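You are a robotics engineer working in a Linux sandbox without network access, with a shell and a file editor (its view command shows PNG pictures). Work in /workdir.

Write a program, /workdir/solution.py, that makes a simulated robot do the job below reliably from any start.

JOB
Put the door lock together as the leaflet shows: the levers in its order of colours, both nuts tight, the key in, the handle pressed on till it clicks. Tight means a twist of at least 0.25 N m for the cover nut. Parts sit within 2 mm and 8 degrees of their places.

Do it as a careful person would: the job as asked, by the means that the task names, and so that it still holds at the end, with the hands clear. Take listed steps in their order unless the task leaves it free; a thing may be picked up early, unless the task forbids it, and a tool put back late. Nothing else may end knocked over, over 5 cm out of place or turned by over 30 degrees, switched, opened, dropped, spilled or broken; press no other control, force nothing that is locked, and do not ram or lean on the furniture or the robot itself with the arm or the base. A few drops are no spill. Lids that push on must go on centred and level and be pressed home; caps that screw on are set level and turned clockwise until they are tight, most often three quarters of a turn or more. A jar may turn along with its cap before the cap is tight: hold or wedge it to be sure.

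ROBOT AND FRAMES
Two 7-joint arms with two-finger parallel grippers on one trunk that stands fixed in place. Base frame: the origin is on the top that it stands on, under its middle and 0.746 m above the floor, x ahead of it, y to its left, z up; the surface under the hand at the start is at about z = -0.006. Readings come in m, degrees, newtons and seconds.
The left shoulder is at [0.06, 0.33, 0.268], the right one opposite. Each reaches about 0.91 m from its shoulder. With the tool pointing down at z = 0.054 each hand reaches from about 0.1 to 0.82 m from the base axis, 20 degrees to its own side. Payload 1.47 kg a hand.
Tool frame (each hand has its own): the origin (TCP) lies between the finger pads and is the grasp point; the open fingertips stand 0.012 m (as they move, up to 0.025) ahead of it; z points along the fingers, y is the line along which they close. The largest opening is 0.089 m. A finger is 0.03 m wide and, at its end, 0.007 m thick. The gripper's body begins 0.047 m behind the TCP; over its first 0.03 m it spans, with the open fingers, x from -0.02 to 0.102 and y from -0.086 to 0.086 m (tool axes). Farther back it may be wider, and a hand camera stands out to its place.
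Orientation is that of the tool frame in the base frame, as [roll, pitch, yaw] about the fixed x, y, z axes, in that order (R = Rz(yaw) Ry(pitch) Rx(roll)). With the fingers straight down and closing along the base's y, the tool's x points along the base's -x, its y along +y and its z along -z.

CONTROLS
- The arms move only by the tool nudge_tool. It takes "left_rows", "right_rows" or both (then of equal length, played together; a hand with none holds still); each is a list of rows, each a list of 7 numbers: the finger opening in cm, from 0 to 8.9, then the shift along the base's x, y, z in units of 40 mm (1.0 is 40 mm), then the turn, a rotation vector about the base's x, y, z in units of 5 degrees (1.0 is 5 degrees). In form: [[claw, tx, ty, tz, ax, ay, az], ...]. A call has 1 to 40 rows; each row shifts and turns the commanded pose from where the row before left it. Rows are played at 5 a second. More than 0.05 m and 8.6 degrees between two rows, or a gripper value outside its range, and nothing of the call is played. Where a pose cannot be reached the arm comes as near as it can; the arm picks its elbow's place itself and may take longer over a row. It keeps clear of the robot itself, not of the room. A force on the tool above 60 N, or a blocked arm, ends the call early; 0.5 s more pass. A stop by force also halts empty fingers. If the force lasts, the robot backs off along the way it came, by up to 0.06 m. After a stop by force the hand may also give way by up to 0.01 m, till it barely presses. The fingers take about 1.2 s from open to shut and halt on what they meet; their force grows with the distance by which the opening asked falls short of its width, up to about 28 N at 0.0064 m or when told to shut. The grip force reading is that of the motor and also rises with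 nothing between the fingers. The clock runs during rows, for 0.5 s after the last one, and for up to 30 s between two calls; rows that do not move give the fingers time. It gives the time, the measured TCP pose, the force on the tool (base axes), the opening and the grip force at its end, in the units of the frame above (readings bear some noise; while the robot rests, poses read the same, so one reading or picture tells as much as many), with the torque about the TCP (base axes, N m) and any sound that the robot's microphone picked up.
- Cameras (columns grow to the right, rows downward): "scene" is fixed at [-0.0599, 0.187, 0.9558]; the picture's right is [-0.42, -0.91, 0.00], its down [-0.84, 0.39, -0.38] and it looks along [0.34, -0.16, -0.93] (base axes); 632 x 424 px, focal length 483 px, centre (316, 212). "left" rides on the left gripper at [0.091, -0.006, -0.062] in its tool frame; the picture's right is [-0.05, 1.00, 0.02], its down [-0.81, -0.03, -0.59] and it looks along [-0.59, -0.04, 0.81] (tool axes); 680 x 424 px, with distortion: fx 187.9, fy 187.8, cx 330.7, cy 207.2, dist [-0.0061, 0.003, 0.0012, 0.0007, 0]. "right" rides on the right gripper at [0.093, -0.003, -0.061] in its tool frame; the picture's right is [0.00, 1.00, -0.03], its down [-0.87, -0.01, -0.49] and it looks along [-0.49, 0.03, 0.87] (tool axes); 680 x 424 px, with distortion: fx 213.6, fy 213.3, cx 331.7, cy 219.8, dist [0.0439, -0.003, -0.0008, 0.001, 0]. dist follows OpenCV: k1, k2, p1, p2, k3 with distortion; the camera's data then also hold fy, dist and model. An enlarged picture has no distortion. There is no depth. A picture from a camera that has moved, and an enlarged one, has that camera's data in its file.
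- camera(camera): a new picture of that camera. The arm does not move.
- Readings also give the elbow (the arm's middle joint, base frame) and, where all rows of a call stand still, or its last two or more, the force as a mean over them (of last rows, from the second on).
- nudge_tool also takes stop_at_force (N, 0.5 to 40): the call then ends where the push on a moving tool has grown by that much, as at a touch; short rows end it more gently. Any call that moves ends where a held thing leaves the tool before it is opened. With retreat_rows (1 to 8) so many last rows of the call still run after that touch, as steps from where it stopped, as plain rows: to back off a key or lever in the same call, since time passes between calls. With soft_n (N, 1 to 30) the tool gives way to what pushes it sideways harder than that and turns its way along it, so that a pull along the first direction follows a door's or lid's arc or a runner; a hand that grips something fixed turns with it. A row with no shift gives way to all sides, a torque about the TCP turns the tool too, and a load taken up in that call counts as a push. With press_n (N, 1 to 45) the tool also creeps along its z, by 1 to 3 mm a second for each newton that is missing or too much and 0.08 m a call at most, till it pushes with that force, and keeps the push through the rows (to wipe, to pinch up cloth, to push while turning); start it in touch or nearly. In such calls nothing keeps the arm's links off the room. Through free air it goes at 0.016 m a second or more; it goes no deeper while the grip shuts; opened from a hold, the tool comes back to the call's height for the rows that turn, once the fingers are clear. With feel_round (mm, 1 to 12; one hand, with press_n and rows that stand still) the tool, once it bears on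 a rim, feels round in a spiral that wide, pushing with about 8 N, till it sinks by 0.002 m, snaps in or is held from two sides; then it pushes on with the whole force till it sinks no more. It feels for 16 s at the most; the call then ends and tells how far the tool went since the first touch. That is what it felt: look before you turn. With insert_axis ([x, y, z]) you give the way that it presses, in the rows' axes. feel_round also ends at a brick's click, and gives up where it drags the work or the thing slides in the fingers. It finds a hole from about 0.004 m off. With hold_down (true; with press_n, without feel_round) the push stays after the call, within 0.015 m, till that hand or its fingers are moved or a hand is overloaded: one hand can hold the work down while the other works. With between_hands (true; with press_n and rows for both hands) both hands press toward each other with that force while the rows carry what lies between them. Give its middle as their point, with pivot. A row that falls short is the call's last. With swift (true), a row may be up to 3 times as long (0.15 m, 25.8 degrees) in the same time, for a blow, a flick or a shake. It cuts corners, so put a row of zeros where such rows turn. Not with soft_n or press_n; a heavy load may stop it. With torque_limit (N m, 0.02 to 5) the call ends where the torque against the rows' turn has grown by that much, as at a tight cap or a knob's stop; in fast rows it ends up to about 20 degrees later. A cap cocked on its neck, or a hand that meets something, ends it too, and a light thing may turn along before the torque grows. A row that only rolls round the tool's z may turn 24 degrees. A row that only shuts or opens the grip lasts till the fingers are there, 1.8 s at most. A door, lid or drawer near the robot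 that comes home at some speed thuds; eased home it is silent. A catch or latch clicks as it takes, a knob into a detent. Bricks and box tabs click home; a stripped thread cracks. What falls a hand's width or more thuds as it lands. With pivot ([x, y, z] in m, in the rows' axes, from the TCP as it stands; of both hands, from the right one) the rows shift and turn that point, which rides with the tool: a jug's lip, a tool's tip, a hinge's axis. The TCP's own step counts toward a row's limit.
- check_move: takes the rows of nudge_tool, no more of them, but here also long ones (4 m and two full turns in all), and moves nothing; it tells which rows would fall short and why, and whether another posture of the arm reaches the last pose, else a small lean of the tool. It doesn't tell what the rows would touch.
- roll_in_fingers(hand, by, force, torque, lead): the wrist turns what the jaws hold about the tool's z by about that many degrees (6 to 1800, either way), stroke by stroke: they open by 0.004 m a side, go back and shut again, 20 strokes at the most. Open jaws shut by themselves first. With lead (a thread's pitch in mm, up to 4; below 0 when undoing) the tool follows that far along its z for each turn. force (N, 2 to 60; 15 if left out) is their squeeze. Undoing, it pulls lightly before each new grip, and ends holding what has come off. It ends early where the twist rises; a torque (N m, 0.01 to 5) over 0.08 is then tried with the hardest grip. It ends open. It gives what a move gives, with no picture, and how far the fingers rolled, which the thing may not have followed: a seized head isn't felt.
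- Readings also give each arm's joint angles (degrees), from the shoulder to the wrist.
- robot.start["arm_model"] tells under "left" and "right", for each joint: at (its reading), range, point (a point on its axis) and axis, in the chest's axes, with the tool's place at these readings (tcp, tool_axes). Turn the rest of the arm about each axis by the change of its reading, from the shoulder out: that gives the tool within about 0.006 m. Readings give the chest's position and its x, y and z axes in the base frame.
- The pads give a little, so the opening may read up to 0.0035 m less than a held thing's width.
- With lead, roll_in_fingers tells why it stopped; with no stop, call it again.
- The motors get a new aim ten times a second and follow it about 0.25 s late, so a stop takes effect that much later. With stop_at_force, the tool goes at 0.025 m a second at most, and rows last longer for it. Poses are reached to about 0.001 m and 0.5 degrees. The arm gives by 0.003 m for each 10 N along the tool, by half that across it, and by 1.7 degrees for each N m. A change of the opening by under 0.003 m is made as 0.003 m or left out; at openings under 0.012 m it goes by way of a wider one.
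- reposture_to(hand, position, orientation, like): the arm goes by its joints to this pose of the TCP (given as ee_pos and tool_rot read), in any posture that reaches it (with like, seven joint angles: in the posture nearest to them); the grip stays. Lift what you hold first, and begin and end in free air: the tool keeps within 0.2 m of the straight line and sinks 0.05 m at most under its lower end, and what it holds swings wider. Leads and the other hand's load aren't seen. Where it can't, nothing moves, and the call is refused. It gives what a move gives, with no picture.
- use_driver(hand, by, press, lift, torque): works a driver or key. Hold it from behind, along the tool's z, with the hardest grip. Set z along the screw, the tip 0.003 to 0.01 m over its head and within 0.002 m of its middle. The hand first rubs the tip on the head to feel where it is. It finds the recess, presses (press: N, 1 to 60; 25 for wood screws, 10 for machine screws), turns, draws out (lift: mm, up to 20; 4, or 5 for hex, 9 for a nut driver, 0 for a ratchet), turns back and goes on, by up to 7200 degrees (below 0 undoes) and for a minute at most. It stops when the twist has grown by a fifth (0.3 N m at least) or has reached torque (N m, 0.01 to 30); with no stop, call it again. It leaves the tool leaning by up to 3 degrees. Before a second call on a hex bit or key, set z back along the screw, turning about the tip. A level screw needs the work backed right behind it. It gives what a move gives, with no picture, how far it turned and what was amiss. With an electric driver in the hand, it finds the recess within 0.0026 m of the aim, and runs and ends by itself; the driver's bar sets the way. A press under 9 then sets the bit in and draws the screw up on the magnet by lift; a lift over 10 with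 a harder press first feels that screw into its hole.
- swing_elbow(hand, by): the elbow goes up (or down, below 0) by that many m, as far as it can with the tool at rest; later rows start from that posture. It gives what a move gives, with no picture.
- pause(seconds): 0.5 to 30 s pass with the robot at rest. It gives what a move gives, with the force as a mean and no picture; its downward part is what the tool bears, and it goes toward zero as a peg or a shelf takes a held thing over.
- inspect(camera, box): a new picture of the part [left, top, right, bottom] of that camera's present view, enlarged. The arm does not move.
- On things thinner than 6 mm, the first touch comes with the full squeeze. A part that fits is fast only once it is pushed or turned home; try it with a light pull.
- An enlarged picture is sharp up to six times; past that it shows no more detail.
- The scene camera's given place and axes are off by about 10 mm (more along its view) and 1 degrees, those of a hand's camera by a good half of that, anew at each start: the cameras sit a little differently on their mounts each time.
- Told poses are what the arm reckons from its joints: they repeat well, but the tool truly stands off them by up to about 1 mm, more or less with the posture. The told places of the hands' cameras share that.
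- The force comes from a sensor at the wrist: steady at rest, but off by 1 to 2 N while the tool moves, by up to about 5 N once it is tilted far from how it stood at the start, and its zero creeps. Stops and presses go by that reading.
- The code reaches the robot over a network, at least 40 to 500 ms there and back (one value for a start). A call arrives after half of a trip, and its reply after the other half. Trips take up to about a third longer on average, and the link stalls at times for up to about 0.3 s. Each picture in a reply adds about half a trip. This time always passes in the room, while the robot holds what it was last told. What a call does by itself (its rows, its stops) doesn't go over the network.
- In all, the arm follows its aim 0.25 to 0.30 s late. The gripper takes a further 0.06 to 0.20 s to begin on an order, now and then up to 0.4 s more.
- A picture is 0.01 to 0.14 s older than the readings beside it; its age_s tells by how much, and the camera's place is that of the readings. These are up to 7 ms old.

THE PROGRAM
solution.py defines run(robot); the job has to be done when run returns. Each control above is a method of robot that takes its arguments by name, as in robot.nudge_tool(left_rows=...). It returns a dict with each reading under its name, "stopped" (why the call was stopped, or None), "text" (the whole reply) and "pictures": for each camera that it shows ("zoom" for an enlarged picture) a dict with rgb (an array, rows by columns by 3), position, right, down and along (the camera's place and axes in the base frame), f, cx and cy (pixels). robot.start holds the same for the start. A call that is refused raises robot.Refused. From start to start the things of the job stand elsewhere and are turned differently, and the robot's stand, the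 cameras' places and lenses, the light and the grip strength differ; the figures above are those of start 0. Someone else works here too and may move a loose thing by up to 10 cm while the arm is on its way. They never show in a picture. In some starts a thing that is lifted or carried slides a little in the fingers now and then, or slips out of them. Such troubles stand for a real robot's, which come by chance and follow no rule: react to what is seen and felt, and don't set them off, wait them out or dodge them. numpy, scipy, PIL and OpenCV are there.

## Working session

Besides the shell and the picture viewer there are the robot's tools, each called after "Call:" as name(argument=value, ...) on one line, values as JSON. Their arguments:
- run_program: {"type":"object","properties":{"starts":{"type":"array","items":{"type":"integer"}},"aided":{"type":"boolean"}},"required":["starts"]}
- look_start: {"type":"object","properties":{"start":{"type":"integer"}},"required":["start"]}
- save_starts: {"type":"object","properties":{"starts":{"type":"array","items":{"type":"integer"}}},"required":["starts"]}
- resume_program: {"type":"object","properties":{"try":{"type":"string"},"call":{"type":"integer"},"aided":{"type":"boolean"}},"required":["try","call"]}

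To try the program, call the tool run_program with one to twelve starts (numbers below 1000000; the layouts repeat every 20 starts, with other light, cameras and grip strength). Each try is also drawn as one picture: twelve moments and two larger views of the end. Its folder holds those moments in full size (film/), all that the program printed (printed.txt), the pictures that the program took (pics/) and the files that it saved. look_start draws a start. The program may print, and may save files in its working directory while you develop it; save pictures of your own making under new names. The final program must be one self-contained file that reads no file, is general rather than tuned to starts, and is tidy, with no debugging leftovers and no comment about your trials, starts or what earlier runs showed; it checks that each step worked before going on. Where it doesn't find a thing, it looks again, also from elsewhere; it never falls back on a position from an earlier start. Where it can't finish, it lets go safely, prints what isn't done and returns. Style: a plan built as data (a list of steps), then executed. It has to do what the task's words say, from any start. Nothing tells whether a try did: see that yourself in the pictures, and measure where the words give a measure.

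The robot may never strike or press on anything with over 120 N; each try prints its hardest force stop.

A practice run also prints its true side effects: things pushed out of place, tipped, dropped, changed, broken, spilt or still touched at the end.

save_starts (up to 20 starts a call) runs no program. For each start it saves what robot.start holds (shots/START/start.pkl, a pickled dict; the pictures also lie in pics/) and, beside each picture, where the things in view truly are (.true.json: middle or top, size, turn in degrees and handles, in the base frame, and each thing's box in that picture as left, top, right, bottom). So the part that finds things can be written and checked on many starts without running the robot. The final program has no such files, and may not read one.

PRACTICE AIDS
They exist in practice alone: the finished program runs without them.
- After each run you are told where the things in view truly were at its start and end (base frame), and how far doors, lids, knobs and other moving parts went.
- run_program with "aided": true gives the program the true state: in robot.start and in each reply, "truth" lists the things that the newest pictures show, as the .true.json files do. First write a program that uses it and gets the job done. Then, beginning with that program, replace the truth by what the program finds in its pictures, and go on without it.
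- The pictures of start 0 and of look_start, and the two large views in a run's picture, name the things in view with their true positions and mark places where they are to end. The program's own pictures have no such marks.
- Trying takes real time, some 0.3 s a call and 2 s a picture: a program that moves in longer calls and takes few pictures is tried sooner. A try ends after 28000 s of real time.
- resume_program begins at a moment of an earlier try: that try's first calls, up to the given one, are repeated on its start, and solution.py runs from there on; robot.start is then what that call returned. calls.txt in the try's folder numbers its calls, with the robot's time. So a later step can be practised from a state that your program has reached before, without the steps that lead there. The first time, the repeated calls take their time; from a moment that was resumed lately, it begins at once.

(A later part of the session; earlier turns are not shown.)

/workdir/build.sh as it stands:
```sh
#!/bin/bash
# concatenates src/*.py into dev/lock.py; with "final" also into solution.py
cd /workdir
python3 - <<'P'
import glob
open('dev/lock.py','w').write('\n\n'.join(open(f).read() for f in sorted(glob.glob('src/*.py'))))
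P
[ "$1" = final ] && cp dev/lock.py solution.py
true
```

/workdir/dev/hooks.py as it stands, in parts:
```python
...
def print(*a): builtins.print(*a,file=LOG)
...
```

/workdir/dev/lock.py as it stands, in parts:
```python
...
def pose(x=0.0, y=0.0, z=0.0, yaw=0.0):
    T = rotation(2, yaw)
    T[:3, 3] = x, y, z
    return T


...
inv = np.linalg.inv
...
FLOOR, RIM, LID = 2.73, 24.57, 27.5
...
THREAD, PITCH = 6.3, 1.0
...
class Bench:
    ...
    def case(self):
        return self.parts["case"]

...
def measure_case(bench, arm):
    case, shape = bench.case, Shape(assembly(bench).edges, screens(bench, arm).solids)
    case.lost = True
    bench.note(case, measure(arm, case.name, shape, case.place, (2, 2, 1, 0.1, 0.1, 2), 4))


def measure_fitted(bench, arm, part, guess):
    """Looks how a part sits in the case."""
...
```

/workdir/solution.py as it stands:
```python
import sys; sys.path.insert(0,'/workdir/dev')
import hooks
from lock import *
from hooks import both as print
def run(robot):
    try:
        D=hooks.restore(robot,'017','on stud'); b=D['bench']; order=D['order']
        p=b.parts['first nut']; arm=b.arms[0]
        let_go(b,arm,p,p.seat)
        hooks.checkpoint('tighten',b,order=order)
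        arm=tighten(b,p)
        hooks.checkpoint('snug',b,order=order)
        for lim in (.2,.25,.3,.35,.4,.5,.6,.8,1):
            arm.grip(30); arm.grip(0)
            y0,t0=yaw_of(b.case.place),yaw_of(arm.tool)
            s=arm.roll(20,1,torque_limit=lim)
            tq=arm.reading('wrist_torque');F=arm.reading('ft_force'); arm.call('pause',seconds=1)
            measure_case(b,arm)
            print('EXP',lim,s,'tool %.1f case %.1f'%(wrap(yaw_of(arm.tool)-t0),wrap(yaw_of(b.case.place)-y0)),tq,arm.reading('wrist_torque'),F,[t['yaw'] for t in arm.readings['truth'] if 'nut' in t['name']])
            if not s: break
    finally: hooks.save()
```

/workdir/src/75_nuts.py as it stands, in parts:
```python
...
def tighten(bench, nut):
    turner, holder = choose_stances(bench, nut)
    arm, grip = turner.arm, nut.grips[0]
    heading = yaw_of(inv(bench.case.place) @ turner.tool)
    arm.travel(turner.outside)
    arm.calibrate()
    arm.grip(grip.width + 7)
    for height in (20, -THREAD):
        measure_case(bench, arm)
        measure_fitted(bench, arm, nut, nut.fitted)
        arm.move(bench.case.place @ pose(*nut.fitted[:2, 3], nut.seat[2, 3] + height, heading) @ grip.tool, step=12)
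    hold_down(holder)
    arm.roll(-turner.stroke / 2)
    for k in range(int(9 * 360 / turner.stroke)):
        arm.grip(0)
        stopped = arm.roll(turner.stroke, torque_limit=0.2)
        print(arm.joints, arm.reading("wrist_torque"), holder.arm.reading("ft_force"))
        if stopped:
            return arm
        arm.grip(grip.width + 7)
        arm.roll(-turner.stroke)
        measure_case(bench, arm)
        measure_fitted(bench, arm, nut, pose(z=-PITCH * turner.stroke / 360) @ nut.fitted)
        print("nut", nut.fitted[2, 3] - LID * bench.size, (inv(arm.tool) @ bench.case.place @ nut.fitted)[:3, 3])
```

```bash
cd /workdir && cat src/10_geometry.py src/20_kinematics.py src/50_room.py src/35_drawings.py
```

```text
"""Assembles the mortice lock as its leaflet shows.

The hand cameras find the parts and measure them against drawings of their edges. The plan is a list of
steps, each of which picks one part, seats it, and checks the result. Lengths are in mm, angles in degrees.
"""
import contextlib
import itertools
from dataclasses import dataclass, field, replace

import cv2
import numpy as np
from scipy.optimize import least_squares
from scipy.spatial.transform import Rotation


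# ---------------------------------------------------------------- geometry

def rotation(axis, angle):
    """4 x 4 turn (or a stack of them) about the x, y or z axis (0, 1, 2)."""
    a = np.radians(np.asarray(angle, float))
    T = np.tile(np.eye(4), a.shape + (1, 1))
    i, j = (axis + 1) % 3, (axis + 2) % 3
    T[..., i, i] = T[..., j, j] = np.cos(a)
    T[..., j, i] = np.sin(a)
    T[..., i, j] = -np.sin(a)
    return T


def pose(x=0.0, y=0.0, z=0.0, yaw=0.0):
    T = rotation(2, yaw)
    T[:3, 3] = x, y, z
    return T


def twist(v):
    """Pose from a shift and a rotation vector."""
    T = pose(*v[:3])
    T[:3, :3] = cv2.Rodrigues(np.radians(np.asarray(v[3:6], float)))[0]
    return T


def turn_of(T):
    return Rotation.from_matrix(T[:3, :3]).as_rotvec(degrees=True)


def yaw_of(T):
    return np.degrees(np.arctan2(T[1, 0], T[0, 0]))


def tilt_of(T):
    return np.degrees(np.arccos(np.clip(T[2, 2], -1, 1)))


def apply(T, points):
    return np.asarray(points, float) @ T[:3, :3].T + T[:3, 3]


def wrap(angle, period=360.0):
    return (angle + period / 2) % period - period / 2


def norm(v):
    return np.linalg.norm(v, axis=-1)


def unit(v):
    return v / np.maximum(norm(v), 1e-9)[..., None]


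inv = np.linalg.inv
DOWN = rotation(0, 180)
# ---------------------------------------------------------------- arm kinematics

HANDS = ("left", "right")
SHOULDER = {"left": np.array([60.0, 330.0, 268.0]), "right": np.array([60.0, -330.0, 268.0])}
JOINT_SIGN = {"left": np.array([-1, 1, -1, 1, -1, 1, -1]), "right": np.ones(7)}
JOINT_LOW = np.array([-175.0, -116, -175, -3, -175, -95, -175])
JOINT_HIGH = np.array([175.0, 118, 175, 181, 175, 178, 175])
UPPER_ARM, FOREARM, WRIST = (52.5, 0, 293.0), (-77.5, 0, 342.5), (-76.0, 0, 97.0)
FLANGE_TO_TOOL = pose(0, 0, 149.8, 180)


def link_poses(hand, q):
    """Poses of the seven links and of the tool for joint angles q (..., 7)."""
    q = np.asarray(q, float)
    offsets = (SHOULDER[hand], (0, 0, 0), (0, 0, 0), UPPER_ARM, FOREARM, (0, 0, 0), WRIST)
    T, out = np.eye(4), []
    for k, offset in enumerate(offsets):
        T = T @ pose(*offset) @ rotation(1 if k % 2 else 2, q[..., k])
        out.append(T)
    return out + [T @ FLANGE_TO_TOOL]


def postures(hand, T, spacing=4.0, margin=6.0):
    """Joint angles that reach tool pose T, sampled along the last joint."""
    q7 = np.repeat(np.arange(-172, 173, spacing), 2)
    link6 = T @ inv(FLANGE_TO_TOOL) @ rotation(2, -q7) @ inv(pose(*WRIST))
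    v = np.einsum("nji,nj->ni", link6[:, :3, :3], SHOULDER[hand] - link6[:, :3, 3])
    a, b = np.array(UPPER_ARM), np.array(FOREARM)
    with np.errstate(invalid="ignore"):
        bend = np.arccos((norm(v) ** 2 - a @ a - b @ b) / (2 * norm(a) * norm(b)))
        q4 = np.degrees(bend + np.arctan2(a[0], a[2]) - np.arctan2(b[0], b[2]))
        u = -b - rotation(1, -q4)[:, :3, :3] @ a
        q5 = np.degrees(np.arcsin(-v[:, 1] / u[:, 0]))
        q5[1::2] = wrap(180 - q5[1::2])
        q6 = np.degrees(np.arctan2(u[:, 0] * np.cos(np.radians(q5)), u[:, 2]) - np.arctan2(v[:, 0], v[:, 2]))
        R = link6 @ rotation(1, -q6) @ rotation(2, -q5) @ rotation(1, -q4)
        q1 = np.degrees(np.arctan2(R[:, 1, 2], R[:, 0, 2]))
        q2 = np.degrees(np.arccos(np.clip(R[:, 2, 2], -1, 1)))
        q3 = np.degrees(np.arctan2(R[:, 2, 1], -R[:, 2, 0]))
        q = wrap(np.vstack([np.c_[q1, q2, q3, q4, q5, q6, q7], np.c_[q1 + 180, -q2, q3 + 180, q4, q5, q6, q7]]))
        return q[np.all((q > JOINT_LOW + margin) & (q < JOINT_HIGH - margin), axis=1)]


def nearest_posture(hand, T, like):
    q = postures(hand, T)
    return q[norm(q - like).argmin()]


def beads(*stations):
    """Overlapping spheres (x, y, z, radius) strung along the given ones."""
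    out = [np.array(stations[:1], float)]
    for a, b in itertools.pairwise(np.array(stations, float)):
        n = int(np.ceil(norm(b[:3] - a[:3]) / min(a[3], b[3])))
        out.append(np.linspace(a, b, n + 1)[1:])
    return np.vstack(out)


LINK_SPHERES = (
    (0, beads((0, 0, -230, 52), (0, 0, -100, 48), (0, 0, 0, 50))),
    (1, beads((0, 75, 0, 48), (0, 75, 105, 48), (0, 0, 115, 48), (0, 0, 180, 48))),
    (2, beads((0, 0, 200, 48), (52, 0, 293, 50))),
    (3, beads((0, -80, 0, 52), (-60, -75, 80, 42), (-77, 0, 120, 42))),
    (4, beads((0, 0, -170, 42), (0, -20, -130, 38), (0, -75, -70, 30), (0, -65, 0, 40))),
    (5, beads((0, 0, 0, 42), (-76, 0, -30, 44), (-76, 0, 90, 42))),
    (7, beads((0, 0, -120, 45))),
    (7, beads((0, -33, -75, 32), (0, 33, -75, 32))),
    (7, beads((55, 0, -105, 22), (93, 0, -68, 22))),
    (8, beads((0, -35, -45, 28), (0, -12, 0, 24), (0, 12, 0, 24), (0, 35, -45, 28))),
)


def arm_spheres(hand, q):
    """Centres (..., n, 3), radii and link numbers of the spheres that enclose an arm; link 8 is the fingers."""
    T = link_poses(hand, q)
    T.append(T[-1])
    mirror = (1, JOINT_SIGN[hand][0], 1)
    centres = [s[:, :3] * mirror @ np.swapaxes(T[k][..., :3, :3], -1, -2) + T[k][..., None, :3, 3]
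               for k, s in LINK_SPHERES]
    return (np.concatenate(centres, axis=-2), np.concatenate([s[:, 3] for _, s in LINK_SPHERES]),
            np.concatenate([np.full(len(s), k) for k, s in LINK_SPHERES]))
# ---------------------------------------------------------------- room for the arms

CLUTTER = 85.0
HOVER = 100.0
UNSEEN_LEAFLET = pose(430, 0, 0, -90) @ LEAFLET_SLOPE, (-900, 0, -300), (900, 330, 0)
HOME = {"left": np.array([5.0, -20, 0, 70, 0, 130, 0]), "right": np.array([-40.0, -35, 20, 80, 0, 135, 0])}
PARKED = {hand: arm_spheres(other, HOME[other])[:2] for hand, other in (HANDS, HANDS[::-1])}


def box_distance(points, low, high):
    """Distance from an upright box, negative inside it."""
    beyond = np.maximum(np.subtract(low, points), np.subtract(points, high))
    return norm(np.maximum(beyond, 0)) + np.minimum(beyond.max(-1), 0)


def sphere_gap(centres, radii, others, other_radii, axis=(-1, -2)):
    """The least gap between two sets of spheres; with axis -1, for each of the first set."""
    squares = ((centres ** 2).sum(-1)[..., None] + (others ** 2).sum(-1)[..., None, :]
               - 2 * centres @ np.swapaxes(others, -1, -2))
    return (np.sqrt(np.maximum(squares, 0)) - radii[:, None] - other_radii).min(axis)


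def joint_path(*stations):
    return np.vstack([np.linspace(a, b, int(np.abs(b - a).max() / 5) + 3) for a, b in itertools.pairwise(stations)])


@dataclass
class Room:
    """What the arms keep clear of. Walls are taken to stand just beyond what has been seen of the table."""
    table: float = -5.0
    right: float = -440.0
    back: float = 660.0
    blocks: dict = field(default_factory=lambda: {"leaflet": UNSEEN_LEAFLET})

    def distance(self, points):
        pole = norm(points[..., :2] - (-40, 0)) - np.where(points[..., 2] < 110, 65, 45)
        gaps = [points[..., 1] - self.right, self.back - points[..., 0], pole]
        return np.min(gaps + [box_distance(apply(inv(T), points), *ends) for T, *ends in self.blocks.values()], axis=0)

    def clearance(self, hand, q, load=None):
        """How near an arm comes to the room or the robot. A load, as points on the tool, also clears the clutter."""
        centres, radii, links = arm_spheres(hand, q)
        arm, near, far = (links > 0) & (links < 7), links < 2, links > 4
        gaps = [(self.distance(centres) - radii)[..., (links > 0) & (links < 8)].min(-1),
                (centres[..., arm, 2] - radii[arm]).min(-1) - self.table - CLUTTER,
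                sphere_gap(centres[..., far, :], radii[far], centres[..., near, :], radii[near]),
                sphere_gap(centres, radii, *PARKED[hand])]
        if load is not None:
            tool = link_poses(hand, q)[-1]
            points = load @ np.swapaxes(tool[..., :3, :3], -1, -2) + tool[..., None, :3, 3]
            gaps += [self.distance(points).min(-1), 4 * (points[..., 2].min(-1) - self.table - CLUTTER),
                     sphere_gap(points, np.zeros(len(load)), centres[..., near, :], radii[near])]
        return np.min(gaps, axis=0)

    def strain(self, hand, q):
        """How awkward each posture is; infinite where it would touch something."""
        gap = self.clearance(hand, q)
        spare = np.c_[np.minimum(q - JOINT_LOW, JOINT_HIGH - q), q[:, 3] - 23]
        cost = (q[:, 2] ** 2 + q[:, 4] ** 2) / 80 ** 2 + 5 * np.exp(-spare / 12).sum(1) + 8 * np.exp(-gap / 20)
        return np.where(gap > 5, cost, np.inf)

    def best_posture(self, hand, high, low=None):
        """The strain and joint angles at tool pose `high`, from which the tool can go straight on to `low`."""
        q = postures(hand, high)
        below = q if low is None else postures(hand, low)
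        if not len(q) or not len(below):
            return np.inf, None
        jump = np.abs(q[:, None] - below)[..., [0, 2, 4, 6]].max(-1)
        cost = (self.strain(hand, q) + (self.strain(hand, below) + (jump / 25) ** 4).min(1)) / 2
        return cost.min(), q[cost.argmin()]


def route(room, hand, start, goal, load, other=None):
    """Postures that lead from start to goal, each reached by turning all joints evenly, or None."""
    def gaps(q):
        gap = room.clearance(hand, q, load)
        return gap if other is None else np.minimum(gap, sphere_gap(*arm_spheres(hand, q)[:2], *other))

    def free(a, b):
        path = joint_path(a, b)
        trail = link_poses(hand, path)[-1][:, :3, 3]
        chord = np.linspace(trail[0], trail[-1], 20)
        if norm(trail[:, None] - chord).min(1).max() > 170 or trail[:, 2].min() < chord[:, 2].min() - 40:
            return False
        gap = gaps(path)
        gone = np.arange(len(gap)) - 2
        return np.all(gap >= np.minimum(15, np.minimum(gap[0] + gone, gap[-1] + gone[::-1])))

    if other is not None and sphere_gap(*arm_spheres(hand, goal)[:2], *other) < 0:
        return None
    if free(start, goal):
        return [goal]
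    lifts = np.array([(0, -up, 0, -out, 0, up + out, 0) for up, out in ((6, 0), (3, 10), (15, 0), (10, 20), (25, -10))])
    lifted = (np.linspace(start, goal, 5)[:, None] + lifts).reshape(-1, 7)
    scatter = np.random.default_rng(0).normal(size=(24, *lifted.shape)) * np.linspace(5, 40, 24)[:, None, None]
    vias = np.vstack([lifted, np.r_[start[:6], goal[6]], np.r_[goal[:6], start[6]], *(lifted + scatter)])
    trees = [[start]], [[goal]]
    for via in vias[gaps(vias) > 15]:
        nearest = [sorted(tree, key=lambda way: 40 * len(way) + norm(way[-1] - via))[:3] for tree in trees]
        out, back = ways = [next((way + [via] for way in some if free(way[-1], via)), None) for some in nearest]
        if out and back:
            return out[1:] + back[-2::-1]
        for tree, way in zip(trees, ways):
            tree += [way] if way else []
    return None
# ---------------------------------------------------------------- the hand and the lock's parts, at nominal size

FLOOR, RIM, LID = 2.73, 24.57, 27.5
HUB, PIVOT, KEYWAY = (-50.23, 7.74), (-9.57, -11.64), (17.5, -34.3)
STUDS = (-17.32, 23.23), (55.32, -37.83)
STUMP = (-21.23, 0.0)
LEVER_THICKNESS = 2.75
THREAD, PITCH = 6.3, 1.0
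STAND_TOP = 20.7
LEAFLET_SLOPE = rotation(0, 60)
LEAFLET_LABELS = (103.6, 240.3), (173.9, 240.3), (-178.6, 147.9), (-108.4, 147.9)


def fingertip(gap):
    """How far the fingertips stand ahead of the tool's origin at this opening."""
    return np.sqrt(55 ** 2 - (gap / 2 - 8.935) ** 2) - 30.04


def draw_fingers(gap):
    finger = (prism(rounded(1.4, 38.8, -14.6, 14.6, 2.85), 0, 2.05)
              + prism(rounded(0, 40, -15.85, 15.85, 4), 2.05, 7, skip=range(4, 11))
              + solid([rectangle(17, 50, -11, 11)], 7, 12.7) + solid([rectangle(37, 80, -19, 19)], 2, 24))
    finger = finger.moved(pose(0, gap / 2, fingertip(gap), 90) @ rotation(1, 90))
    return finger + finger.moved(pose(yaw=180))


def hand_boxes(gap):
    """Low and high corners of the boxes that enclose the hand's half on the side of positive y."""
    tip, y = fingertip(gap), gap / 2
    wedge = [[(-16, y, tip - 50), (16, y + 7.7 + 0.45 * up, tip - up)] for up in range(0, 36, 3)]
    return np.array(wedge + [[(-20, y, tip - 50), (20, y + 24, tip - 34)], [(-20, 0, -80), (20, y + 42, tip - 50)],
                             [(-20, 0, -100), (102, 45, -47)]])


def draw_case():
    walls = [(-72.5, -50.3), (69.94, -50.3), (69.94, -47.6), (-69.8, -47.6), (-69.8, 47.6), (69.94, 47.6),
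             (69.94, 50.3), (-72.5, 50.3)]
    shape = box(-72.5, 72.5, -50.3, 50.3, 0, FLOOR) + prism(walls, FLOOR, RIM, skip=(1, 5))
    for *outline, top in ((69.94, 72.5, -50.3, -26.98, RIM), (69.94, 72.5, 3.61, 19.53, RIM),
                          (69.94, 72.5, 42.46, 50.3, RIM), (-5.43, 3.92, 31.2, 35.0, 12.12),
                          (-5.43, 3.92, 42.37, 46.3, 12.12), (22.95, 27.04, 19.54, 32.58, 20.62),
                          (30.16, 53.25, 16.7, 19.9, 12.47), (30.16, 53.25, 32.5, 34.9, 12.47),
                          (30.16, 53.25, 19.9, 32.5, 8.42)):
        shape += box(*outline, FLOOR, top, 0.33)
    shape += turned([(12.79, FLOOR), (12.79, 8.32), (10.77, 8.32), (9.63, 7.11), (9.63, FLOOR)], *HUB)
    shape += turned([(6.76, FLOOR), (6.76, 6.87), (5.29, 6.87), (3.33, 5.05), (3.33, FLOOR)], *KEYWAY)
    shape += turned([(2.92, FLOOR), (2.92, 22.39), (1.75, 24.44)], *PIVOT)
    shape += turned([(1.92, FLOOR), (1.92, 15.16), (0.97, 17.12)], -42.51, 30.02)
    for stud in STUDS:
        shape += turned([(4.26, FLOOR), (4.26, RIM), (2.93, RIM), (2.93, 37.78), (1.95, 39.45)], *stud)
    return shape


def draw_latch():
    head = [(0, -10.25), (6.76, -10.25), (6.76, -13.24), (12.47, -13.24), (12.47, -10.25), (18.06, -10.25),
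            (29.63, 8.0), (29.63, 10.25), (12.47, 10.25), (12.47, 13.24), (6.76, 13.24), (6.76, 10.25), (0, 10.25)]
    return (prism(head, 0, 18.8, radius=0.4) + box(-117.6, 0, 5.04, 10.25, 0, 7.5, 0.3)
            + box(-117.6, -112.35, -5.6, 5.04, 0, 12.3, 0.3))


def draw_dead_bolt():
    tail = [(-72.5, -9.61), (-44.68, -9.61), (-41.74, -5.82), (-28.03, -5.82), (-25.16, -11.53), (0, -11.53),
            (0, 11.51), (-72.5, 11.51)]
    return (box(0, 33.5, -14.56, 14.56, 0, 19.1, 1.2) + prism(tail, 0, 3.45, [rectangle(-65.42, -47.76, -3.5, 3.5)])
            + turned([(2.25, 3.45), (2.25, 16.5), (1.17, 19.55)], *STUMP))


def draw_follower():
    return (turned([(9.16, 0), (9.16, 23.68), (8.23, 24.75)]) + marking(rectangle(-4.15, 4.15, -4.15, 4.15), 24.75)
            + box(-3.78, 3.78, 8.5, 25.1, 6.2, 12.45, 1.0).weighted(2))


def draw_spring():
    turns = np.linspace(0, 10, 420)
    x = np.interp(turns, (0, 1.2, 8.8, 10), (-12.85, -11.73, 11.73, 12.85))
    coil = tube(np.c_[x, 4.8 * np.cos(2 * np.pi * turns), 4.8 * np.sin(2 * np.pi * turns)], 0.85)
    return coil + solid([disc(4.0)], -12, 12).moved(rotation(1, 90))


def draw_lever():
    """The belly and the gate differ from lever to lever, and are left out."""
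    outline = [(-7.6, -6.7), (-2.8, -11.5), (13.53, -12.45), (20.25, -9.5), (34, -9.5), (40.8, -12.45),
               (51.2, -12.45), (53.15, 0), (51.2, 12.45), (-2.8, 11.5), (-7.6, 6.7)]
    holes = [rectangle(27, 33.5, -5.2, 4.45), rectangle(37.2, 44.7, -3.45, 3.45), disc(3.7, n=12)]
    return (prism(outline, 0, LEVER_THICKNESS, holes, skip=(2, 3, 4, 12, 18))
            + marking(rectangle(7.28, 24.7, -8.53, 10.85), LEVER_THICKNESS).weighted(0.5))


def draw_spacer():
    return turned([(7.78, 0.37), (7.78, 5.23), (7.41, 5.6), (3.83, 5.6), (3.24, 5.0), (3.24, 0.59)])


def draw_cover():
    x, y = KEYWAY
    keyhole = [*disc(3.77, x, y, 12)[np.r_[10:12, 0:9]], (x - 2.16, -45.8), (x + 2.16, -45.8)]
    holes = [disc(10.0, *HUB, 36), keyhole] + [disc(3.5, *stud, 14) for stud in STUDS]
    return (prism(rectangle(-72.5, 72.5, -50.3, 50.3), 0, LID - RIM, holes)
            + box(-8.63, 24.0, -13.38, 1.75, LID - RIM, 12.1, 0.6))


def draw_nut():
    return turned([(11.45, 7.8), (11.45, 18.2), (11.2, 19.0), (3.78, 19.0), (3.15, 18.4), (3.15, 7.8)])


def draw_key():
    bow = prism(disc(12.13, n=60), -2.3, 2.3, radius=1.1).moved(pose(z=61.2) @ rotation(1, 90))
    return bow + rod((0, 0, 0), (0, 0, 48), 2.86) + solid([disc(2.8)], 0, 48) + box(-1.5, 1.5, -11.25, -2, 5, 17.5, 0.3)


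def draw_spindle():
    return box(-3.84, 3.84, -3.84, 3.84, 0, 56.7, 0.7)


def draw_rose():
    return turned([(20.3, 0), (20.3, 6.11), (18.85, 7.82), (6.89, 7.82), (5.89, 6.82), (5.89, 1.0)])


def draw_handle():
    radius, height, curve, length = 8.9, 44.5, 11.0, 107.3
    angles = np.linspace(0, np.pi / 2, 19)
    outward = np.c_[np.cos(angles), 0 * angles, np.sin(angles)]
    path = curve * outward + (-curve, 0, height - curve)
    bend = tube(path, radius)
    for a in np.radians(np.arange(-60, 61, 6)):
        normals, ring = np.cos(a) * outward + (0, np.sin(a), 0), np.sin(a) * outward - (0, np.cos(a), 0)
        bend += edge_rows(path[1:], ring[1:], normals[:-1], normals[1:], radius)
    bar = (rod((0, 0, curve), (0, 0, length), radius) + solid([disc(8.7)], curve, length)
           + turned([(radius, length - 0.1), (radius, length)]))
    neck = (turned([(9.2, 0), (9.2, 15)]) + rod((0, 0, 15), (0, 0, height - curve), radius)
            + solid([disc(8.7)], 0, height - curve / 2))
    return neck + bend + bar.moved(pose(z=height) @ rotation(1, -90))


def draw_stand():
    sockets = [rectangle(-73.2, -62, -23.9, -12.7), rectangle(-18.5, -11, -30.6, -13.8)]
    return (prism(rectangle(-91.8, 91.8, -40.4, 51.8), 0, STAND_TOP, sockets)
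            + box(34, 62.7, -28.3, -24.7, STAND_TOP, 23.7) + box(34, 62.7, -11.9, -8.3, STAND_TOP, 23.7)
            + box(-32.75, -23.3, 24, 44.3, STAND_TOP, 56.3))


def draw_leaflet():
    """The sheet, its grid of panels, and the finished lock in its last panel."""
    frames = [rectangle(-220, 220, 3.6, 320.4), rectangle(122.1, 197.9, 25.7, 80)]
    frames += [rectangle(-211.4, 211.4, 12.1, 288.2), rectangle(-211.4, 211.4, 104.3, 196.4)]
    frames += [rectangle(-141, -70.5, 12.1, 288.2), rectangle(0, 141, 104.3, 288.2), rectangle(70.5, 211.4, 12.1, 288.2)]
    return sum((marking(frame, 0, 3.0) for frame in frames), Shape()).moved(LEAFLET_SLOPE)
```

```bash
cd /workdir && cat src/30_shapes.py src/40_vision.py src/45_search.py; cat dev/tn.py dev/tp.py
```

```text
# ---------------------------------------------------------------- drawings of things

EDGE_SPACING = 1.0


@dataclass
class Shape:
    """Edges are rows of point, tangent, the two face normals, rounding radius and weight.

    Solids are upright prisms (frame, outline segments, bottom, top) that hide what lies behind them.
    """
    edges: np.ndarray = field(default_factory=lambda: np.zeros((0, 14)))
    solids: tuple = ()

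    def __add__(self, other):
        return Shape(np.vstack([self.edges, other.edges]), self.solids + other.solids)

    def moved(self, T):
        size = norm(T[:3, 0])
        e = self.edges.copy()
        e[:, :3] = apply(T, e[:, :3])
        e[:, 3:12] = (e[:, 3:12].reshape(-1, 3) @ T[:3, :3].T / size).reshape(-1, 9)
        e[:, 12] *= size
        return Shape(e, tuple((T @ frame, *rest) for frame, *rest in self.solids))

    def scaled(self, size):
        return self.moved(np.diag([size, size, size, 1.0]))

    def weighted(self, weight):
        return Shape(self.edges * np.r_[np.ones(13), weight] if weight else self.edges[:0], self.solids)

    def sample(self, count):
        return self.edges[np.linspace(0, len(self.edges) - 1, count).astype(int), :3]

    def surface(self):
        """Points on the edges and round the bars."""
        p, t, r = self.edges[:, :3], self.edges[:, 3:6], self.edges[:, 12:13]
        u = unit(np.cross(t, (0.01, 0.02, 1)))
        bars = r[:, 0] > 2
        rings = [p + r * (c * u + s * np.cross(t, u)) for c, s in disc(1, n=8)]
        return np.vstack([p + r * unit(self.edges[:, 6:9] + self.edges[:, 9:12])] + [ring[bars][::3] for ring in rings])

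    def hides(self, points, eye, skip=0.5):
        """Which points have a solid between them and the eye, not counting the first `skip` mm."""
        hidden = np.zeros(len(points), bool)
        start = (skip / norm(eye - points))[:, None]
        for frame, segments, bottom, top in self.solids:
            p = apply(inv(frame), points)
            d = apply(inv(frame), eye) - p + 1e-9
            corners = np.c_[[segments.min((0, 1)), segments.max((0, 1))], [bottom, top]]
            spans = np.sort((corners[:, None] - p) / d, axis=0)
            near = ~hidden & (np.maximum(spans[0].max(1), start[:, 0]) <= np.minimum(spans[1].min(1), 1))
            p, d, t0 = p[near], d[near], start[near]
            a, e = segments[:, 0], segments[:, 1] - segments[:, 0]
            wx, wy = a[:, 0] - p[:, :1], a[:, 1] - p[:, 1:2]
            det = d[:, :1] * e[:, 1] - d[:, 1:2] * e[:, 0] + 1e-12
            t, u = (wx * e[:, 1] - wy * e[:, 0]) / det, (wx * d[:, 1:2] - wy * d[:, :1]) / det
            crosses = (u >= 0) & (u < 1)
            enter, leave = np.maximum(spans[0][near, 2:], t0), spans[1][near, 2:]
            hidden[near] = (crosses & (t > enter) & (t < leave)).any(1) | ((crosses & (t > enter)).sum(1) % 2 == 1)
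        return hidden

    def outline(self, eye):
        """Points, tangents and weights of the edges that show from the eye."""
        e = self.edges
        p, t, a, b, r = e[:, :3], e[:, 3:6], e[:, 6:9], e[:, 9:12], e[:, 12]
        view = unit(eye - p)
        faces = ((a * view).sum(1) > 0).astype(int) + ((b * view).sum(1) > 0)
        faces[(faces == 2) & (r > 5)] = 0
        faces[norm(a) == 0] = 1
        out = unit(np.cross(t, view))
        out[(out * (a + b)).sum(1) < 0] *= -1
        p = p + r[:, None] * np.where(faces[:, None] == 2, unit(a + b), out)
        weight = e[:, 13] * np.where((faces == 2) & (r > 0.2), 0.35, 1) * norm(np.cross(t, view))
        keep = np.flatnonzero(faces)
        keep = keep[~self.hides(p[keep], eye, 0.5 + 2.5 * np.minimum(r[keep], 1))]
        return p[keep], t[keep], weight[keep]


def edge_rows(points, tangent, a, b, radius=0.0, weight=1.0):
    columns = [np.broadcast_to(c, np.shape(points)) for c in (points, tangent, a, b)]
    return Shape(np.c_[np.hstack(columns), np.tile([radius, weight], (len(points), 1))])


def line(start, end, a, b, radius=0.0, spacing=EDGE_SPACING):
    """A straight edge between two faces with the normals a and b; a long one counts less for its length."""
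    start, end, a, b = (np.asarray(v, float) for v in (start, end, a, b))
    n = max(int(norm(end - start) / spacing - 0.437), 1)
    points = np.linspace(start, end, n + 2)[1:-1] - radius * (a + b) / (1 + a @ b)
    return edge_rows(points, unit(end - start), a, b, radius, min(1, (20 / n) ** 0.6))


def rod(start, end, radius):
    """The two flanks of a round bar."""
    return line(start, end, (0, 0, 0), (0, 0, 0), radius) + line(end, start, (0, 0, 0), (0, 0, 0), radius)


def tube(path, radius):
    """The two flanks of a bent bar."""
    tangent = unit(np.gradient(path, axis=0))
    return edge_rows(path, tangent, 0, 0, radius) + edge_rows(path, -tangent, 0, 0, radius)


def disc(radius, x=0.0, y=0.0, n=20):
    a = np.linspace(0, 2 * np.pi, n, endpoint=False)
    return np.c_[x + radius * np.cos(a), y + radius * np.sin(a)]


def rectangle(x0, x1, y0, y1):
    return [(x0, y0), (x1, y0), (x1, y1), (x0, y1)]


def rounded(x0, x1, y0, y1, radius):
    arcs = disc(radius, n=12)[(3 * np.arange(2, 6)[:, None] + np.arange(4)) % 12]
    return (np.array(rectangle(x0 + radius, x1 - radius, y0 + radius, y1 - radius))[:, None] + arcs).reshape(-1, 2)


def solid(loops, bottom, top):
    segments = np.vstack([np.stack([loop, np.roll(loop, -1, 0)], 1) for loop in loops])
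    return Shape(solids=((np.eye(4), segments.astype(float), bottom, top),))


def prism(outline, bottom, top, holes=(), radius=0.0, skip=()):
    """An upright prism; loops run anticlockwise, and the sides numbered in `skip` get no edges."""
    loops = [np.array(outline, float)] + [np.array(hole, float)[::-1] for hole in holes]
    shape, side = solid(loops, bottom, top), itertools.count()
    for loop in loops:
        ahead = np.roll(loop, -1, 0)
        normals = np.c_[unit(ahead - loop)[:, ::-1] * (1, -1), np.zeros(len(loop))]
        for p, q, before, normal in zip(loop, ahead, np.roll(normals, 1, 0), normals):
            if next(side) in skip:
                continue
            shape += line((*p, top), (*q, top), normal, (0, 0, 1), radius)
            shape += line((*p, bottom), (*q, bottom), normal, (0, 0, -1), radius).weighted(0.6)
            if np.cross(before, normal)[2] > 0.6:
                shape += line((*p, bottom), (*p, top), before, normal, radius)
    return shape


def box(x0, x1, y0, y1, bottom, top, radius=0.0):
    return prism(rectangle(x0, x1, y0, y1), bottom, top, radius=radius)


def marking(outline, z, spacing=EDGE_SPACING):
    up = (0, 0, 1)
    return sum((line((*p, z), (*q, z), up, up, 0, spacing) for p, q in zip(outline, np.roll(outline, -1, 0))), Shape())


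def turned(profile, x=0.0, y=0.0):
    """A round body; the profile (radius, height) runs up its outside, then inward and down its bore."""
    profile = np.array(profile, float)
    steps = unit(np.diff(np.vstack([profile[0] - (1, 0), profile, profile[-1] - (1, 0)]), axis=0))
    shape = Shape()
    for k, (r, z) in enumerate(profile):
        ring = np.c_[disc(1, n=int(4.37 * r) + 16), np.zeros(int(4.37 * r) + 16)]
        a, b = (ring * s[1] - (0, 0, s[0]) for s in steps[k:k + 2])
        shape += edge_rows(ring * r + (0, 0, z), np.cross((0, 0, 1), ring), a, b, weight=1 if k else 0.6)
    bore = [disc(profile[-1, 0] * 1.02)] if profile[-1, 1] < profile[:, 1].max() else []
    for (r0, z0), (r1, z1) in itertools.pairwise(profile):
        if z1 > z0:
            shape += solid([disc(min(r0, r1))] + bore, z0, z1)
            if r0 == r1:
                shape += rod((0, 0, z0), (0, 0, z1), r0)
    return shape.moved(pose(x, y))
# ---------------------------------------------------------------- measuring in pictures

@dataclass
class View:
    """An undistorted picture, its camera, the shapes that may hide things in it, and the pose of its hand."""
    rgb: np.ndarray
    camera: np.ndarray
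    focal: float
    centre: np.ndarray
    screens: Shape
    tool: np.ndarray

    def __post_init__(self):
        self.tone = cv2.GaussianBlur(np.log(self.rgb.astype(np.float32) + 40), (0, 0), 0.7)
        self.station = tuple(np.rint(self.camera[:3, 3] / 10))

    def project(self, points):
        c = apply(inv(self.camera), points)
        return c[..., :2] / np.maximum(c[..., 2:], 1.0) * self.focal + self.centre

    def contains(self, uv, border=3):
        return np.all((uv > border) & (uv < np.array(self.rgb.shape[1::-1]) - 1 - border), axis=-1)

    def merit(self, points):
        """How well each point shows: best from straight above, zero where hidden."""
        uv, eye = self.project(points), self.camera[:3, 3]
        merit = unit(eye - points)[:, 2] * self.contains(uv, 8)
        merit[merit > 0] *= ~self.screens.hides(points[merit > 0], eye)
        return merit

    def colours(self, points):
        """The colours of those points that show."""
        uv = self.project(points)
        uv = np.rint(uv[self.contains(uv) & ~self.screens.hides(points, self.camera[:3, 3])]).astype(int)
        return self.rgb[uv[:, 1], uv[:, 0]].astype(float)


@dataclass
class Probes:
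    """Lines across a shape's edges, with the offsets and strengths of the picture's edges along each."""
    points: np.ndarray
    normals: np.ndarray
    weights: np.ndarray
    pixel: np.ndarray
    offsets: np.ndarray
    strengths: np.ndarray

    def nearest(self, shift, spread):
        """The most likely offset for each probe when it has moved by `shift`, and the belief in it."""
        belief = self.strengths * np.exp(-0.5 * ((self.offsets - shift[:, None]) / spread[:, None]) ** 2)
        best = np.arange(len(belief)), belief.argmax(1)
        return self.offsets[best], belief[best]


def probe(shape, T, view, reach, limit=900):
    """Finds the picture's edges within `reach` of those of the shape at pose T."""
    eye = apply(inv(T), view.camera[:3, 3])
    edges = shape.edges[view.contains(view.project(apply(T, shape.edges[:, :3])), -60)]
    stride = len(edges) // (2 * limit) + 1
    p, t, w = Shape(edges[::stride], shape.solids).outline(eye)
    world = apply(T, p)
    keep = view.contains(view.project(world), 5) & ~view.screens.hides(world, view.camera[:3, 3], 1.0)
    p, t, w = p[keep], t[keep], w[keep] * stride
    if not len(p):
        return p, p, w, w, np.zeros((0, 5)), np.zeros((0, 5))
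    m = unit(np.cross(t, eye - p))
    uv, ahead, aside = (view.project(apply(T, p + d)) for d in (0, 0.1 * t, 0.1 * m))
    along = unit(ahead - uv)
    across = along[:, ::-1] * (1, -1)
    rate = ((aside - uv) * across).sum(1) * 10
    across, pixel = across * np.sign(rate)[:, None], 1 / np.abs(rate)
    n = int(np.clip(reach / np.median(pixel), 3, 60)) + 3
    steps = np.arange(-n, n + 1)
    grid = uv[:, None] + steps[:, None] * across[:, None]
    strips = [cv2.remap(view.tone, (grid + k * along[:, None]).astype(np.float32), None, cv2.INTER_LINEAR,
                        borderMode=cv2.BORDER_REPLICATE) for k in (-2, 0, 2)]
    mean = sum(strips) / 3
    slope = norm(mean[:, 2:] - mean[:, :-2]) / 2
    skew = norm(strips[2] - strips[0])[:, 2:-2] / 4
    left, mid, right = slope[:, :-2], slope[:, 1:-1], slope[:, 2:]
    peak = (mid > left) & (mid >= right)
    strength = peak * mid ** 2 / (mid ** 2 + 0.016 ** 2 + (2.5 * skew) ** 2) * (0.85 + 0.15 * np.tanh(mid / 0.1))
    offset = steps[2:-2] + peak * 0.5 * (left - right) / np.minimum(left - 2 * mid + right, -1e-9)
    best = np.arange(len(p))[:, None], np.argsort(-strength, axis=1)[:, :5]
    return p, m, w, pixel, offset[best] * pixel[:, None], strength[best]


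def probe_all(shape, T, views, reach):
    return Probes(*map(np.concatenate, zip(*(probe(shape, T, view, reach) for view in views))))


@dataclass
class Fit:
    """A measured pose, the share of the shape's edges that the pictures bear out, and how much of it shows."""
    pose: np.ndarray
    score: float = 0.0
    seen: float = 0.0
    size: float = 1.0


def best_start(probes, J, reach, slack):
    """The shift and turn, on a coarse grid, that brings most probes onto an edge."""
    pick = slice(None, None, len(J) // 250 + 1)
    w, J = probes.weights[pick], J[pick] * slack
    gain, axes = np.linalg.eigh(J.T @ (J * w[:, None]) / w.sum())
    gain, axes = np.sqrt(np.maximum(gain[-3:], 1e-9)), axes[:, -3:]
    step = max(reach / 9, 0.2)
    spans = [np.arange(-n, n + 1) * step / g for g in gain for n in [int(min(0.7 * reach, 2.5 * g) / step)]]
    grid = np.stack(np.meshgrid(*spans), -1).reshape(-1, 3) @ axes.T
    bins = np.arange(-60, 61) * step / 3
    table = (probes.strengths[pick, :, None] * np.exp(-0.5 * ((probes.offsets[pick, :, None] - bins) / step) ** 2))
    index = np.clip(np.rint(grid @ J.T * 3 / step).astype(int) + 60, 0, 120)
    score = table.max(1)[np.arange(len(J)), index] @ w / w.sum() - 0.004 * norm(grid) ** 2
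    return grid[score.argmax()] * slack, step


def fit(shape, guess, views, slack, reach=3.0, stretch=1e-6):
    """Lays a shape's edges onto the pictures' edges.

    `slack` tells how far the guess may be off along and about the shape's axes, `stretch` how far its size.
    """
    slack = np.r_[slack, stretch]
    total = np.zeros(7)
    for stage, span in enumerate((reach, max(reach / 3, 1.0), 0.8)):
        probes = probe_all(shape.scaled(1 + total[6]), guess @ twist(total), views, span)
        if len(probes.points) < 12:
            return Fit(guess)
        p, m = probes.points, probes.normals
        J = np.c_[m, np.radians(np.cross(p, m)), (p * m).sum(1)]
        x, coarse = best_start(probes, J, reach, slack) if stage == 0 else (np.zeros(7), span / 3)
        fine = 0.1 + 0.5 * probes.pixel
        for blur in np.geomspace(1.5 * coarse, 0.03, 8):
            offset, belief = probes.nearest(J @ x, fine + blur)
            w = belief * probes.weights / (fine + blur) ** 2 / 8
            x = np.linalg.solve(J.T @ (J * w[:, None]) + np.diag(slack ** -2), J.T @ (w * offset) - total / slack ** 2)
        total += x
    belief = probes.nearest(J @ x, 1.6 * fine)[1]
    return Fit(guess @ twist(total), belief @ probes.weights / probes.weights.sum(), probes.weights.sum(), 1 + total[6])
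# ---------------------------------------------------------------- searching pictures for a shape

class Chart:
    """Pictures redrawn as seen from straight above, at any height, to search for things that lie level."""
    DIRECTIONS = 12

    def __init__(self, views, low, high, cell=1.25):
        self.views, self.low, self.cell, self.pitch = views, np.array(low[:2], float), cell, 2.4 * cell
        self.cells = ((np.array(high[:2]) - self.low) / self.cell).astype(int)
        self.layers = {}

    def picture(self, z):
        """The plane at height z, two pixels a cell, each from the view that sees it best, and that view's number."""
        size, step = tuple(2 * self.cells), self.cell / 2
        x, y = (np.linspace(a, a + n * self.cell, n // 4) for a, n in zip(self.low, self.cells))
        points = np.stack([*np.meshgrid(x, y), np.full((len(y), len(x)), z)], -1).reshape(-1, 3)
        merit = np.array([view.merit(points) for view in self.views])
        source = np.where(merit.max(0) > 0, merit.argmax(0), 255).astype(np.uint8).reshape(len(y), -1)
        source = cv2.resize(source, size, interpolation=cv2.INTER_NEAREST)
        plane = np.array([[step, 0, self.low[0] - step / 2], [0, step, self.low[1] - step / 2], [0, 0, z], [0, 0, 1]])
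        tone = np.zeros((*source.shape, 3), np.float32)
        for k, view in enumerate(self.views):
            lens = np.array([[view.focal, 0, view.centre[0], 0], [0, view.focal, view.centre[1], 0], [0, 0, 1, 0]])
            blur = max(0.5 * step * view.focal / abs(view.camera[2, 3] - z), 0.1)
            warped = cv2.warpPerspective(cv2.GaussianBlur(view.tone, (0, 0), blur), lens @ inv(view.camera) @ plane,
                                         size, flags=cv2.INTER_LINEAR | cv2.WARP_INVERSE_MAP,
                                         borderMode=cv2.BORDER_REPLICATE)
            cv2.copyTo(warped, np.uint8(source == k), tone)
        return tone, source

    def layer(self, level):
        """For each direction, how surely an edge that runs that way lies at each cell."""
        if level not in self.layers:
            tone, source = self.picture(level * self.pitch)
            gx, gy = (cv2.Sobel(tone, -1, k, 1 - k, scale=1 / 8) for k in (1, 0))
            c, s = (cv2.blur(v @ np.ones(3, np.float32), (3, 3)) for v in (gy * gy - gx * gx, -2 * gx * gy))
            power = np.hypot(c, s) + 1e-12
            strength = power / (power + 0.016 ** 2 + 0.15 * cv2.dilate(power, np.ones((5, 5))))
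            strength[cv2.morphologyEx(source, cv2.MORPH_GRADIENT, np.ones((5, 5))) > 0] = 0
            maps = []
            for a in np.arange(self.DIRECTIONS, dtype=np.float32) * np.float32(2 * np.pi / self.DIRECTIONS):
                aligned = np.clip(2.5 * (c * np.cos(a) + s * np.sin(a)) / power - 1.4, 0, 1)
                fine = cv2.dilate(np.uint8(255 * strength * aligned), np.ones((3, 3)))
                maps.append(cv2.resize(fine, tuple(self.cells), interpolation=cv2.INTER_AREA))
            self.layers[level] = np.uint8(np.clip(maps - 0.5 * np.mean(maps, axis=0, dtype=np.float32), 0, 255))
        return self.layers[level]

    def search(self, shape, z, yaws, count, allowed=None):
        """The likeliest poses of a shape at height z, within a range of yaws, whose middle is at an allowed place."""
        span = yaws[1] - yaws[0]
        p, t, w = shape.outline(np.array([0.0, 0.0, 1e5]))
        pick = np.searchsorted(np.cumsum(w), (np.arange(90) + 0.5) * w.sum() / 90)
        middle = np.r_[(p.min(0) + p.max(0))[:2] / 2, 0]
        p, t = p[pick] - middle, t[pick]
        reach = int(norm(p[:, :2]).max() / self.cell) + 2
        levels = np.rint((p[:, 2] + z) / self.pitch).astype(int)
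        layers = {k: np.pad(self.layer(k), ((0, 0), (reach, reach), (reach, reach))) for k in set(levels)}
        nx, ny = self.cells
        best, best_yaw = np.zeros((ny, nx), np.uint16), np.zeros((ny, nx), np.float32)
        for yaw in np.linspace(*yaws, int(np.radians(span) * reach / 1.6) + 1, endpoint=False):
            shifts = np.rint(apply(pose(yaw=yaw), p)[:, :2] / self.cell).astype(int) + reach
            ways = np.rint((np.degrees(np.arctan2(t[:, 1], t[:, 0])) + yaw) * self.DIRECTIONS / 180).astype(int)
            score = np.zeros_like(best)
            for (i, j), level, way in zip(shifts, levels, ways % self.DIRECTIONS):
                score += layers[level][way, j:j + ny, i:i + nx]
            best_yaw[score > best] = yaw
            np.maximum(best, score, out=best)
        if allowed:
            spots = self.low + self.cell * np.mgrid[:nx:4, :ny:4].T
            best *= cv2.resize(np.uint8(allowed(np.insert(spots, 2, z, axis=-1))), (nx, ny))
        found = []
        for _ in range(count):
            j, i = np.unravel_index(best.argmax(), best.shape)
            spot = pose(*(self.low + self.cell * np.array([i, j])), z, best_yaw[j, i])
            found += [spot @ pose(yaw=flip) @ pose(*-middle) for flip in (0, 180) if flip < span or not flip]
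            cv2.circle(best, (int(i), int(j)), 7, 0, -1)
        return found

    def candidates(self, shape, z, yaws=(0, 360), count=6, allowed=None, height_slack=0.7, stretch=1e-6):
        """Searches for a shape, and rates each find by the pictures from the two places that see it best."""
        stations = [list(group) for _, group in itertools.groupby(self.views, lambda view: view.station)]
        slack, found = (2, 2, height_slack, 0.1, 0.1, 4), []
        for guess in self.search(shape, z, yaws, count, allowed):
            points = apply(guess, shape.sample(30))
            merit = np.array([np.max([view.merit(points) for view in views], axis=0).mean() for views in stations])
            best = np.argsort(-merit)[:2]
            fits = [fit(shape, guess, stations[k], slack, 2.4 * self.cell, stretch) for k in best]
            found.append(replace(fits[0], score=np.average([f.score for f in fits], weights=merit[best] ** 3 + 1e-9)))
        return sorted(found, key=lambda f: -f.score)
from tp import *
Arm.follow=follow
for s in map(int,sys.argv[1:]):
    b=make(s)
    for n in ORDER[:12]: b.parts[n].fitted=b.parts[n].seat
    for a in b.arms: follow(a,[HOME[a.hand]])
    for n in ('first nut','second nut'):
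        t=time.time()
        try:
            A,B=choose_stances(b,b.parts[n]);arm,q,h=A.arm,A.outside,B.outside; T=link_poses(arm.other.hand,h)[-1]
            print(s,n[0],arm.hand[0],A.stroke,'q6',q[5].round(),h[5].round(),'lean %.0f'%(180-tilt_of(T)),'%.1fs'%(time.time()-t))
            arm.travel(q);follow(arm,[nearest_posture(arm.hand,A.tool,q)]); arm.other.go(h)
        except Setback as e: print(s,n,'FAIL',e)
"""offline planner test"""
from ld import *
import lock as K,sys
LEAF={20:(498,100,-88,.912),21:(521,-104,-107,.897),22:(482,-434,-92,1.026),23:(517,1,-93,.917),25:(549,27,-82,1.016),26:(510,-1,-96,1),27:(504,-325,-89,.967),28:(508,-329,-94,.977),29:(526,-93,-96,.887),30:(493,-49,-98,1),31:(579,-344,-89,1),34:(500,-153,-89,.906),35:(503,58,-86,.99),36:(457,-200,-86,.99),24:(509,10,-95,1)}
def truths(s):
    try: return pickle.load(open('tt%d.pkl'%s,'rb'))
    except Exception:
        T=survey(s)[1]
        for t in truth(s%20): T.setdefault(t['name'],t)
        pickle.dump(T,open('tt%d.pkl'%s,'wb'));return T
NAMES={'case':('lock case',0,0),'cover':('lock cover',0,0),'latch bolt':('latch bolt',-44,0),'dead bolt':('dead bolt',-19.5,0),'rose':('handle rose',0,0),'follower':('brass follower',0,8),'first nut':('cover nut',0,0),'second nut':('cover nut 2',0,0),'spacer':('nylon spacer',0,0),'handle':('door handle',-49,0),'spring':('coil spring',0,0),'key':('door key',0,0),'spindle':('square spindle',0,0),**{c+' lever':(c+' lock lever',22.8,0) for c in LEVER_HUES}}
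ORDER=['latch bolt','follower','spring','dead bolt']+[c+' lever' for c in LEVER_HUES]+['spacer','cover','first nut','second nut','key','spindle','rose','handle']
def make(s):
    T=truths(s);b=ck('010','latch bolt')['bench'];z=T['lock case']['foot_top_z'][0]*1000
    b.size=T['lock case']['size'][0]/.145;b.parts=list_parts(b.size);b.room=Room(table=z)
    for a in b.arms: a.room=b.room
    k,p=(np.array(T[n]['centre'])*1000 for n in('door key','square spindle'))
    st=pose(*k[:2],z,np.degrees(np.arctan2(*(k-p)[1::-1])))@pose(14.75,18.35);b.note(b.parts['stand'],st)
    for n,(m,x,y) in NAMES.items():
        P=b.parts[n]
        if m in T: b.note(P,tpose(T[m],z+P.rest)@pose(-x,-y))
        elif n=='handle': b.note(P,st@pose(60,30,P.rest))
    x,y,yaw,sz=LEAF.get(s,(520,b.case.place[1,3],-92,1));sh=pose(x,y,z,yaw)@LEAFLET_SLOPE
    b.room.blocks['leaflet']=sh,sz*np.array([-222,0,-300]),sz*np.array([222,322,0]);b.room.back=apply(sh,(0,322*sz,0))[0]+20
    b.fence();b.room.right=min(b.room.right,*(apply(p.place,p.shape.edges[:,:3])[:,1].min()-130 for p in b.parts.values() if not p.lost));return b
MOVES=[]
def follow(self,stations):
    for q in stations: self.readings[self.hand+'_joint angles']=q*JOINT_SIGN[self.hand];MOVES.append(q)
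if __name__=='__main__':
  Arm.follow=follow
  for s in map(int,sys.argv[1:]):
    b=make(s);o=[];t0=time.time();MOVES.clear()
    for n in ORDER:
        P=b.parts[n];nn=n[:3]+n[-1]
        if P.lost: continue
        try:
            arm,grip,place,q=choose(b,P);c1=approach(b,arm,P,place,grip)[0];c2,_,q2=approach(b,arm,P,b.case.place@P.seat,grip)
            if c1>9 or c2>12: o.append('%s:%s%.0f+%.0f(l%.0f)'%(nn,arm.hand[0]+'F'*int(q[5]<0)+'f'*int(q2[5]<0),c1,c2,leeway(place@grip.tool,grip.width+5,obstacles(b,P))))
            g=q;arm.travel(q);arm.part,arm.held=P,inv(grip.tool);g=q2;arm.travel(q2)
        except Setback as e: o.append('%s:NOHAND'%nn if 'no hand' in str(e) else '\n   %s:NOWAY %s solo=%s %s->%s other %s\n'%(nn,arm.hand[0],bool(route(b.room,arm.hand,arm.joints,g,arm.load)),arm.joints.astype(int),g.astype(int),arm.other.joints.astype(int)))
        for a in b.arms: a.part=None
        P.fitted=P.seat
    print(s,'%.0fs %d moves'%(time.time()-t0,len(MOVES)),*o,flush=True)
```

```bash
cd /workdir && python3 - <<'P'
import re
s=open('src/75_nuts.py').read()
s=s.replace('''        measure_case(bench, arm)
        measure_fitted(bench, arm, nut, pose(z=-PITCH * turner.stroke / 360) @ nut.fitted)
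        print("nut", nut.fitted[2, 3] - LID * bench.size, (inv(arm.tool) @ bench.case.place @ nut.fitted)[:3, 3])
''','''        if k % 4 == 3:
            measure_case(bench, arm)
            measure_fitted(bench, arm, nut, pose(z=-PITCH * 4 * turner.stroke / 360) @ nut.fitted)
            print("nut", nut.fitted[2, 3] - LID * bench.size, (inv(arm.tool) @ bench.case.place @ nut.fitted)[:3, 3])
''')
open('src/75_nuts.py','w').write(s)
P
./build.sh; ls -d runs/*; grep -n "on stud" runs/017*/log.txt
```

```text
runs/002_start0
runs/003_start0
runs/004_start11
runs/005_start11
runs/006_start20
runs/006_start25
runs/007_start21
runs/007_start22
runs/007_start23
runs/007_start24
runs/007_start26
runs/007_start27
runs/007_start28
runs/007_start29
runs/007_start30
runs/008_start30
runs/009_start24
runs/009_start30
runs/009_start31
runs/009_start32
runs/009_start33
runs/009_start34
runs/009_start35
runs/009_start36
runs/009_start37
runs/009_start38
runs/009_start39
runs/010_start20
runs/011_start25
runs/012_start31
runs/013_start31
runs/014_start31
runs/015_start31
runs/016_start31
runs/017_start31
runs/018_start31
runs/019_start31
runs/020_start31
25:== on stud call 386 cpu 2
```

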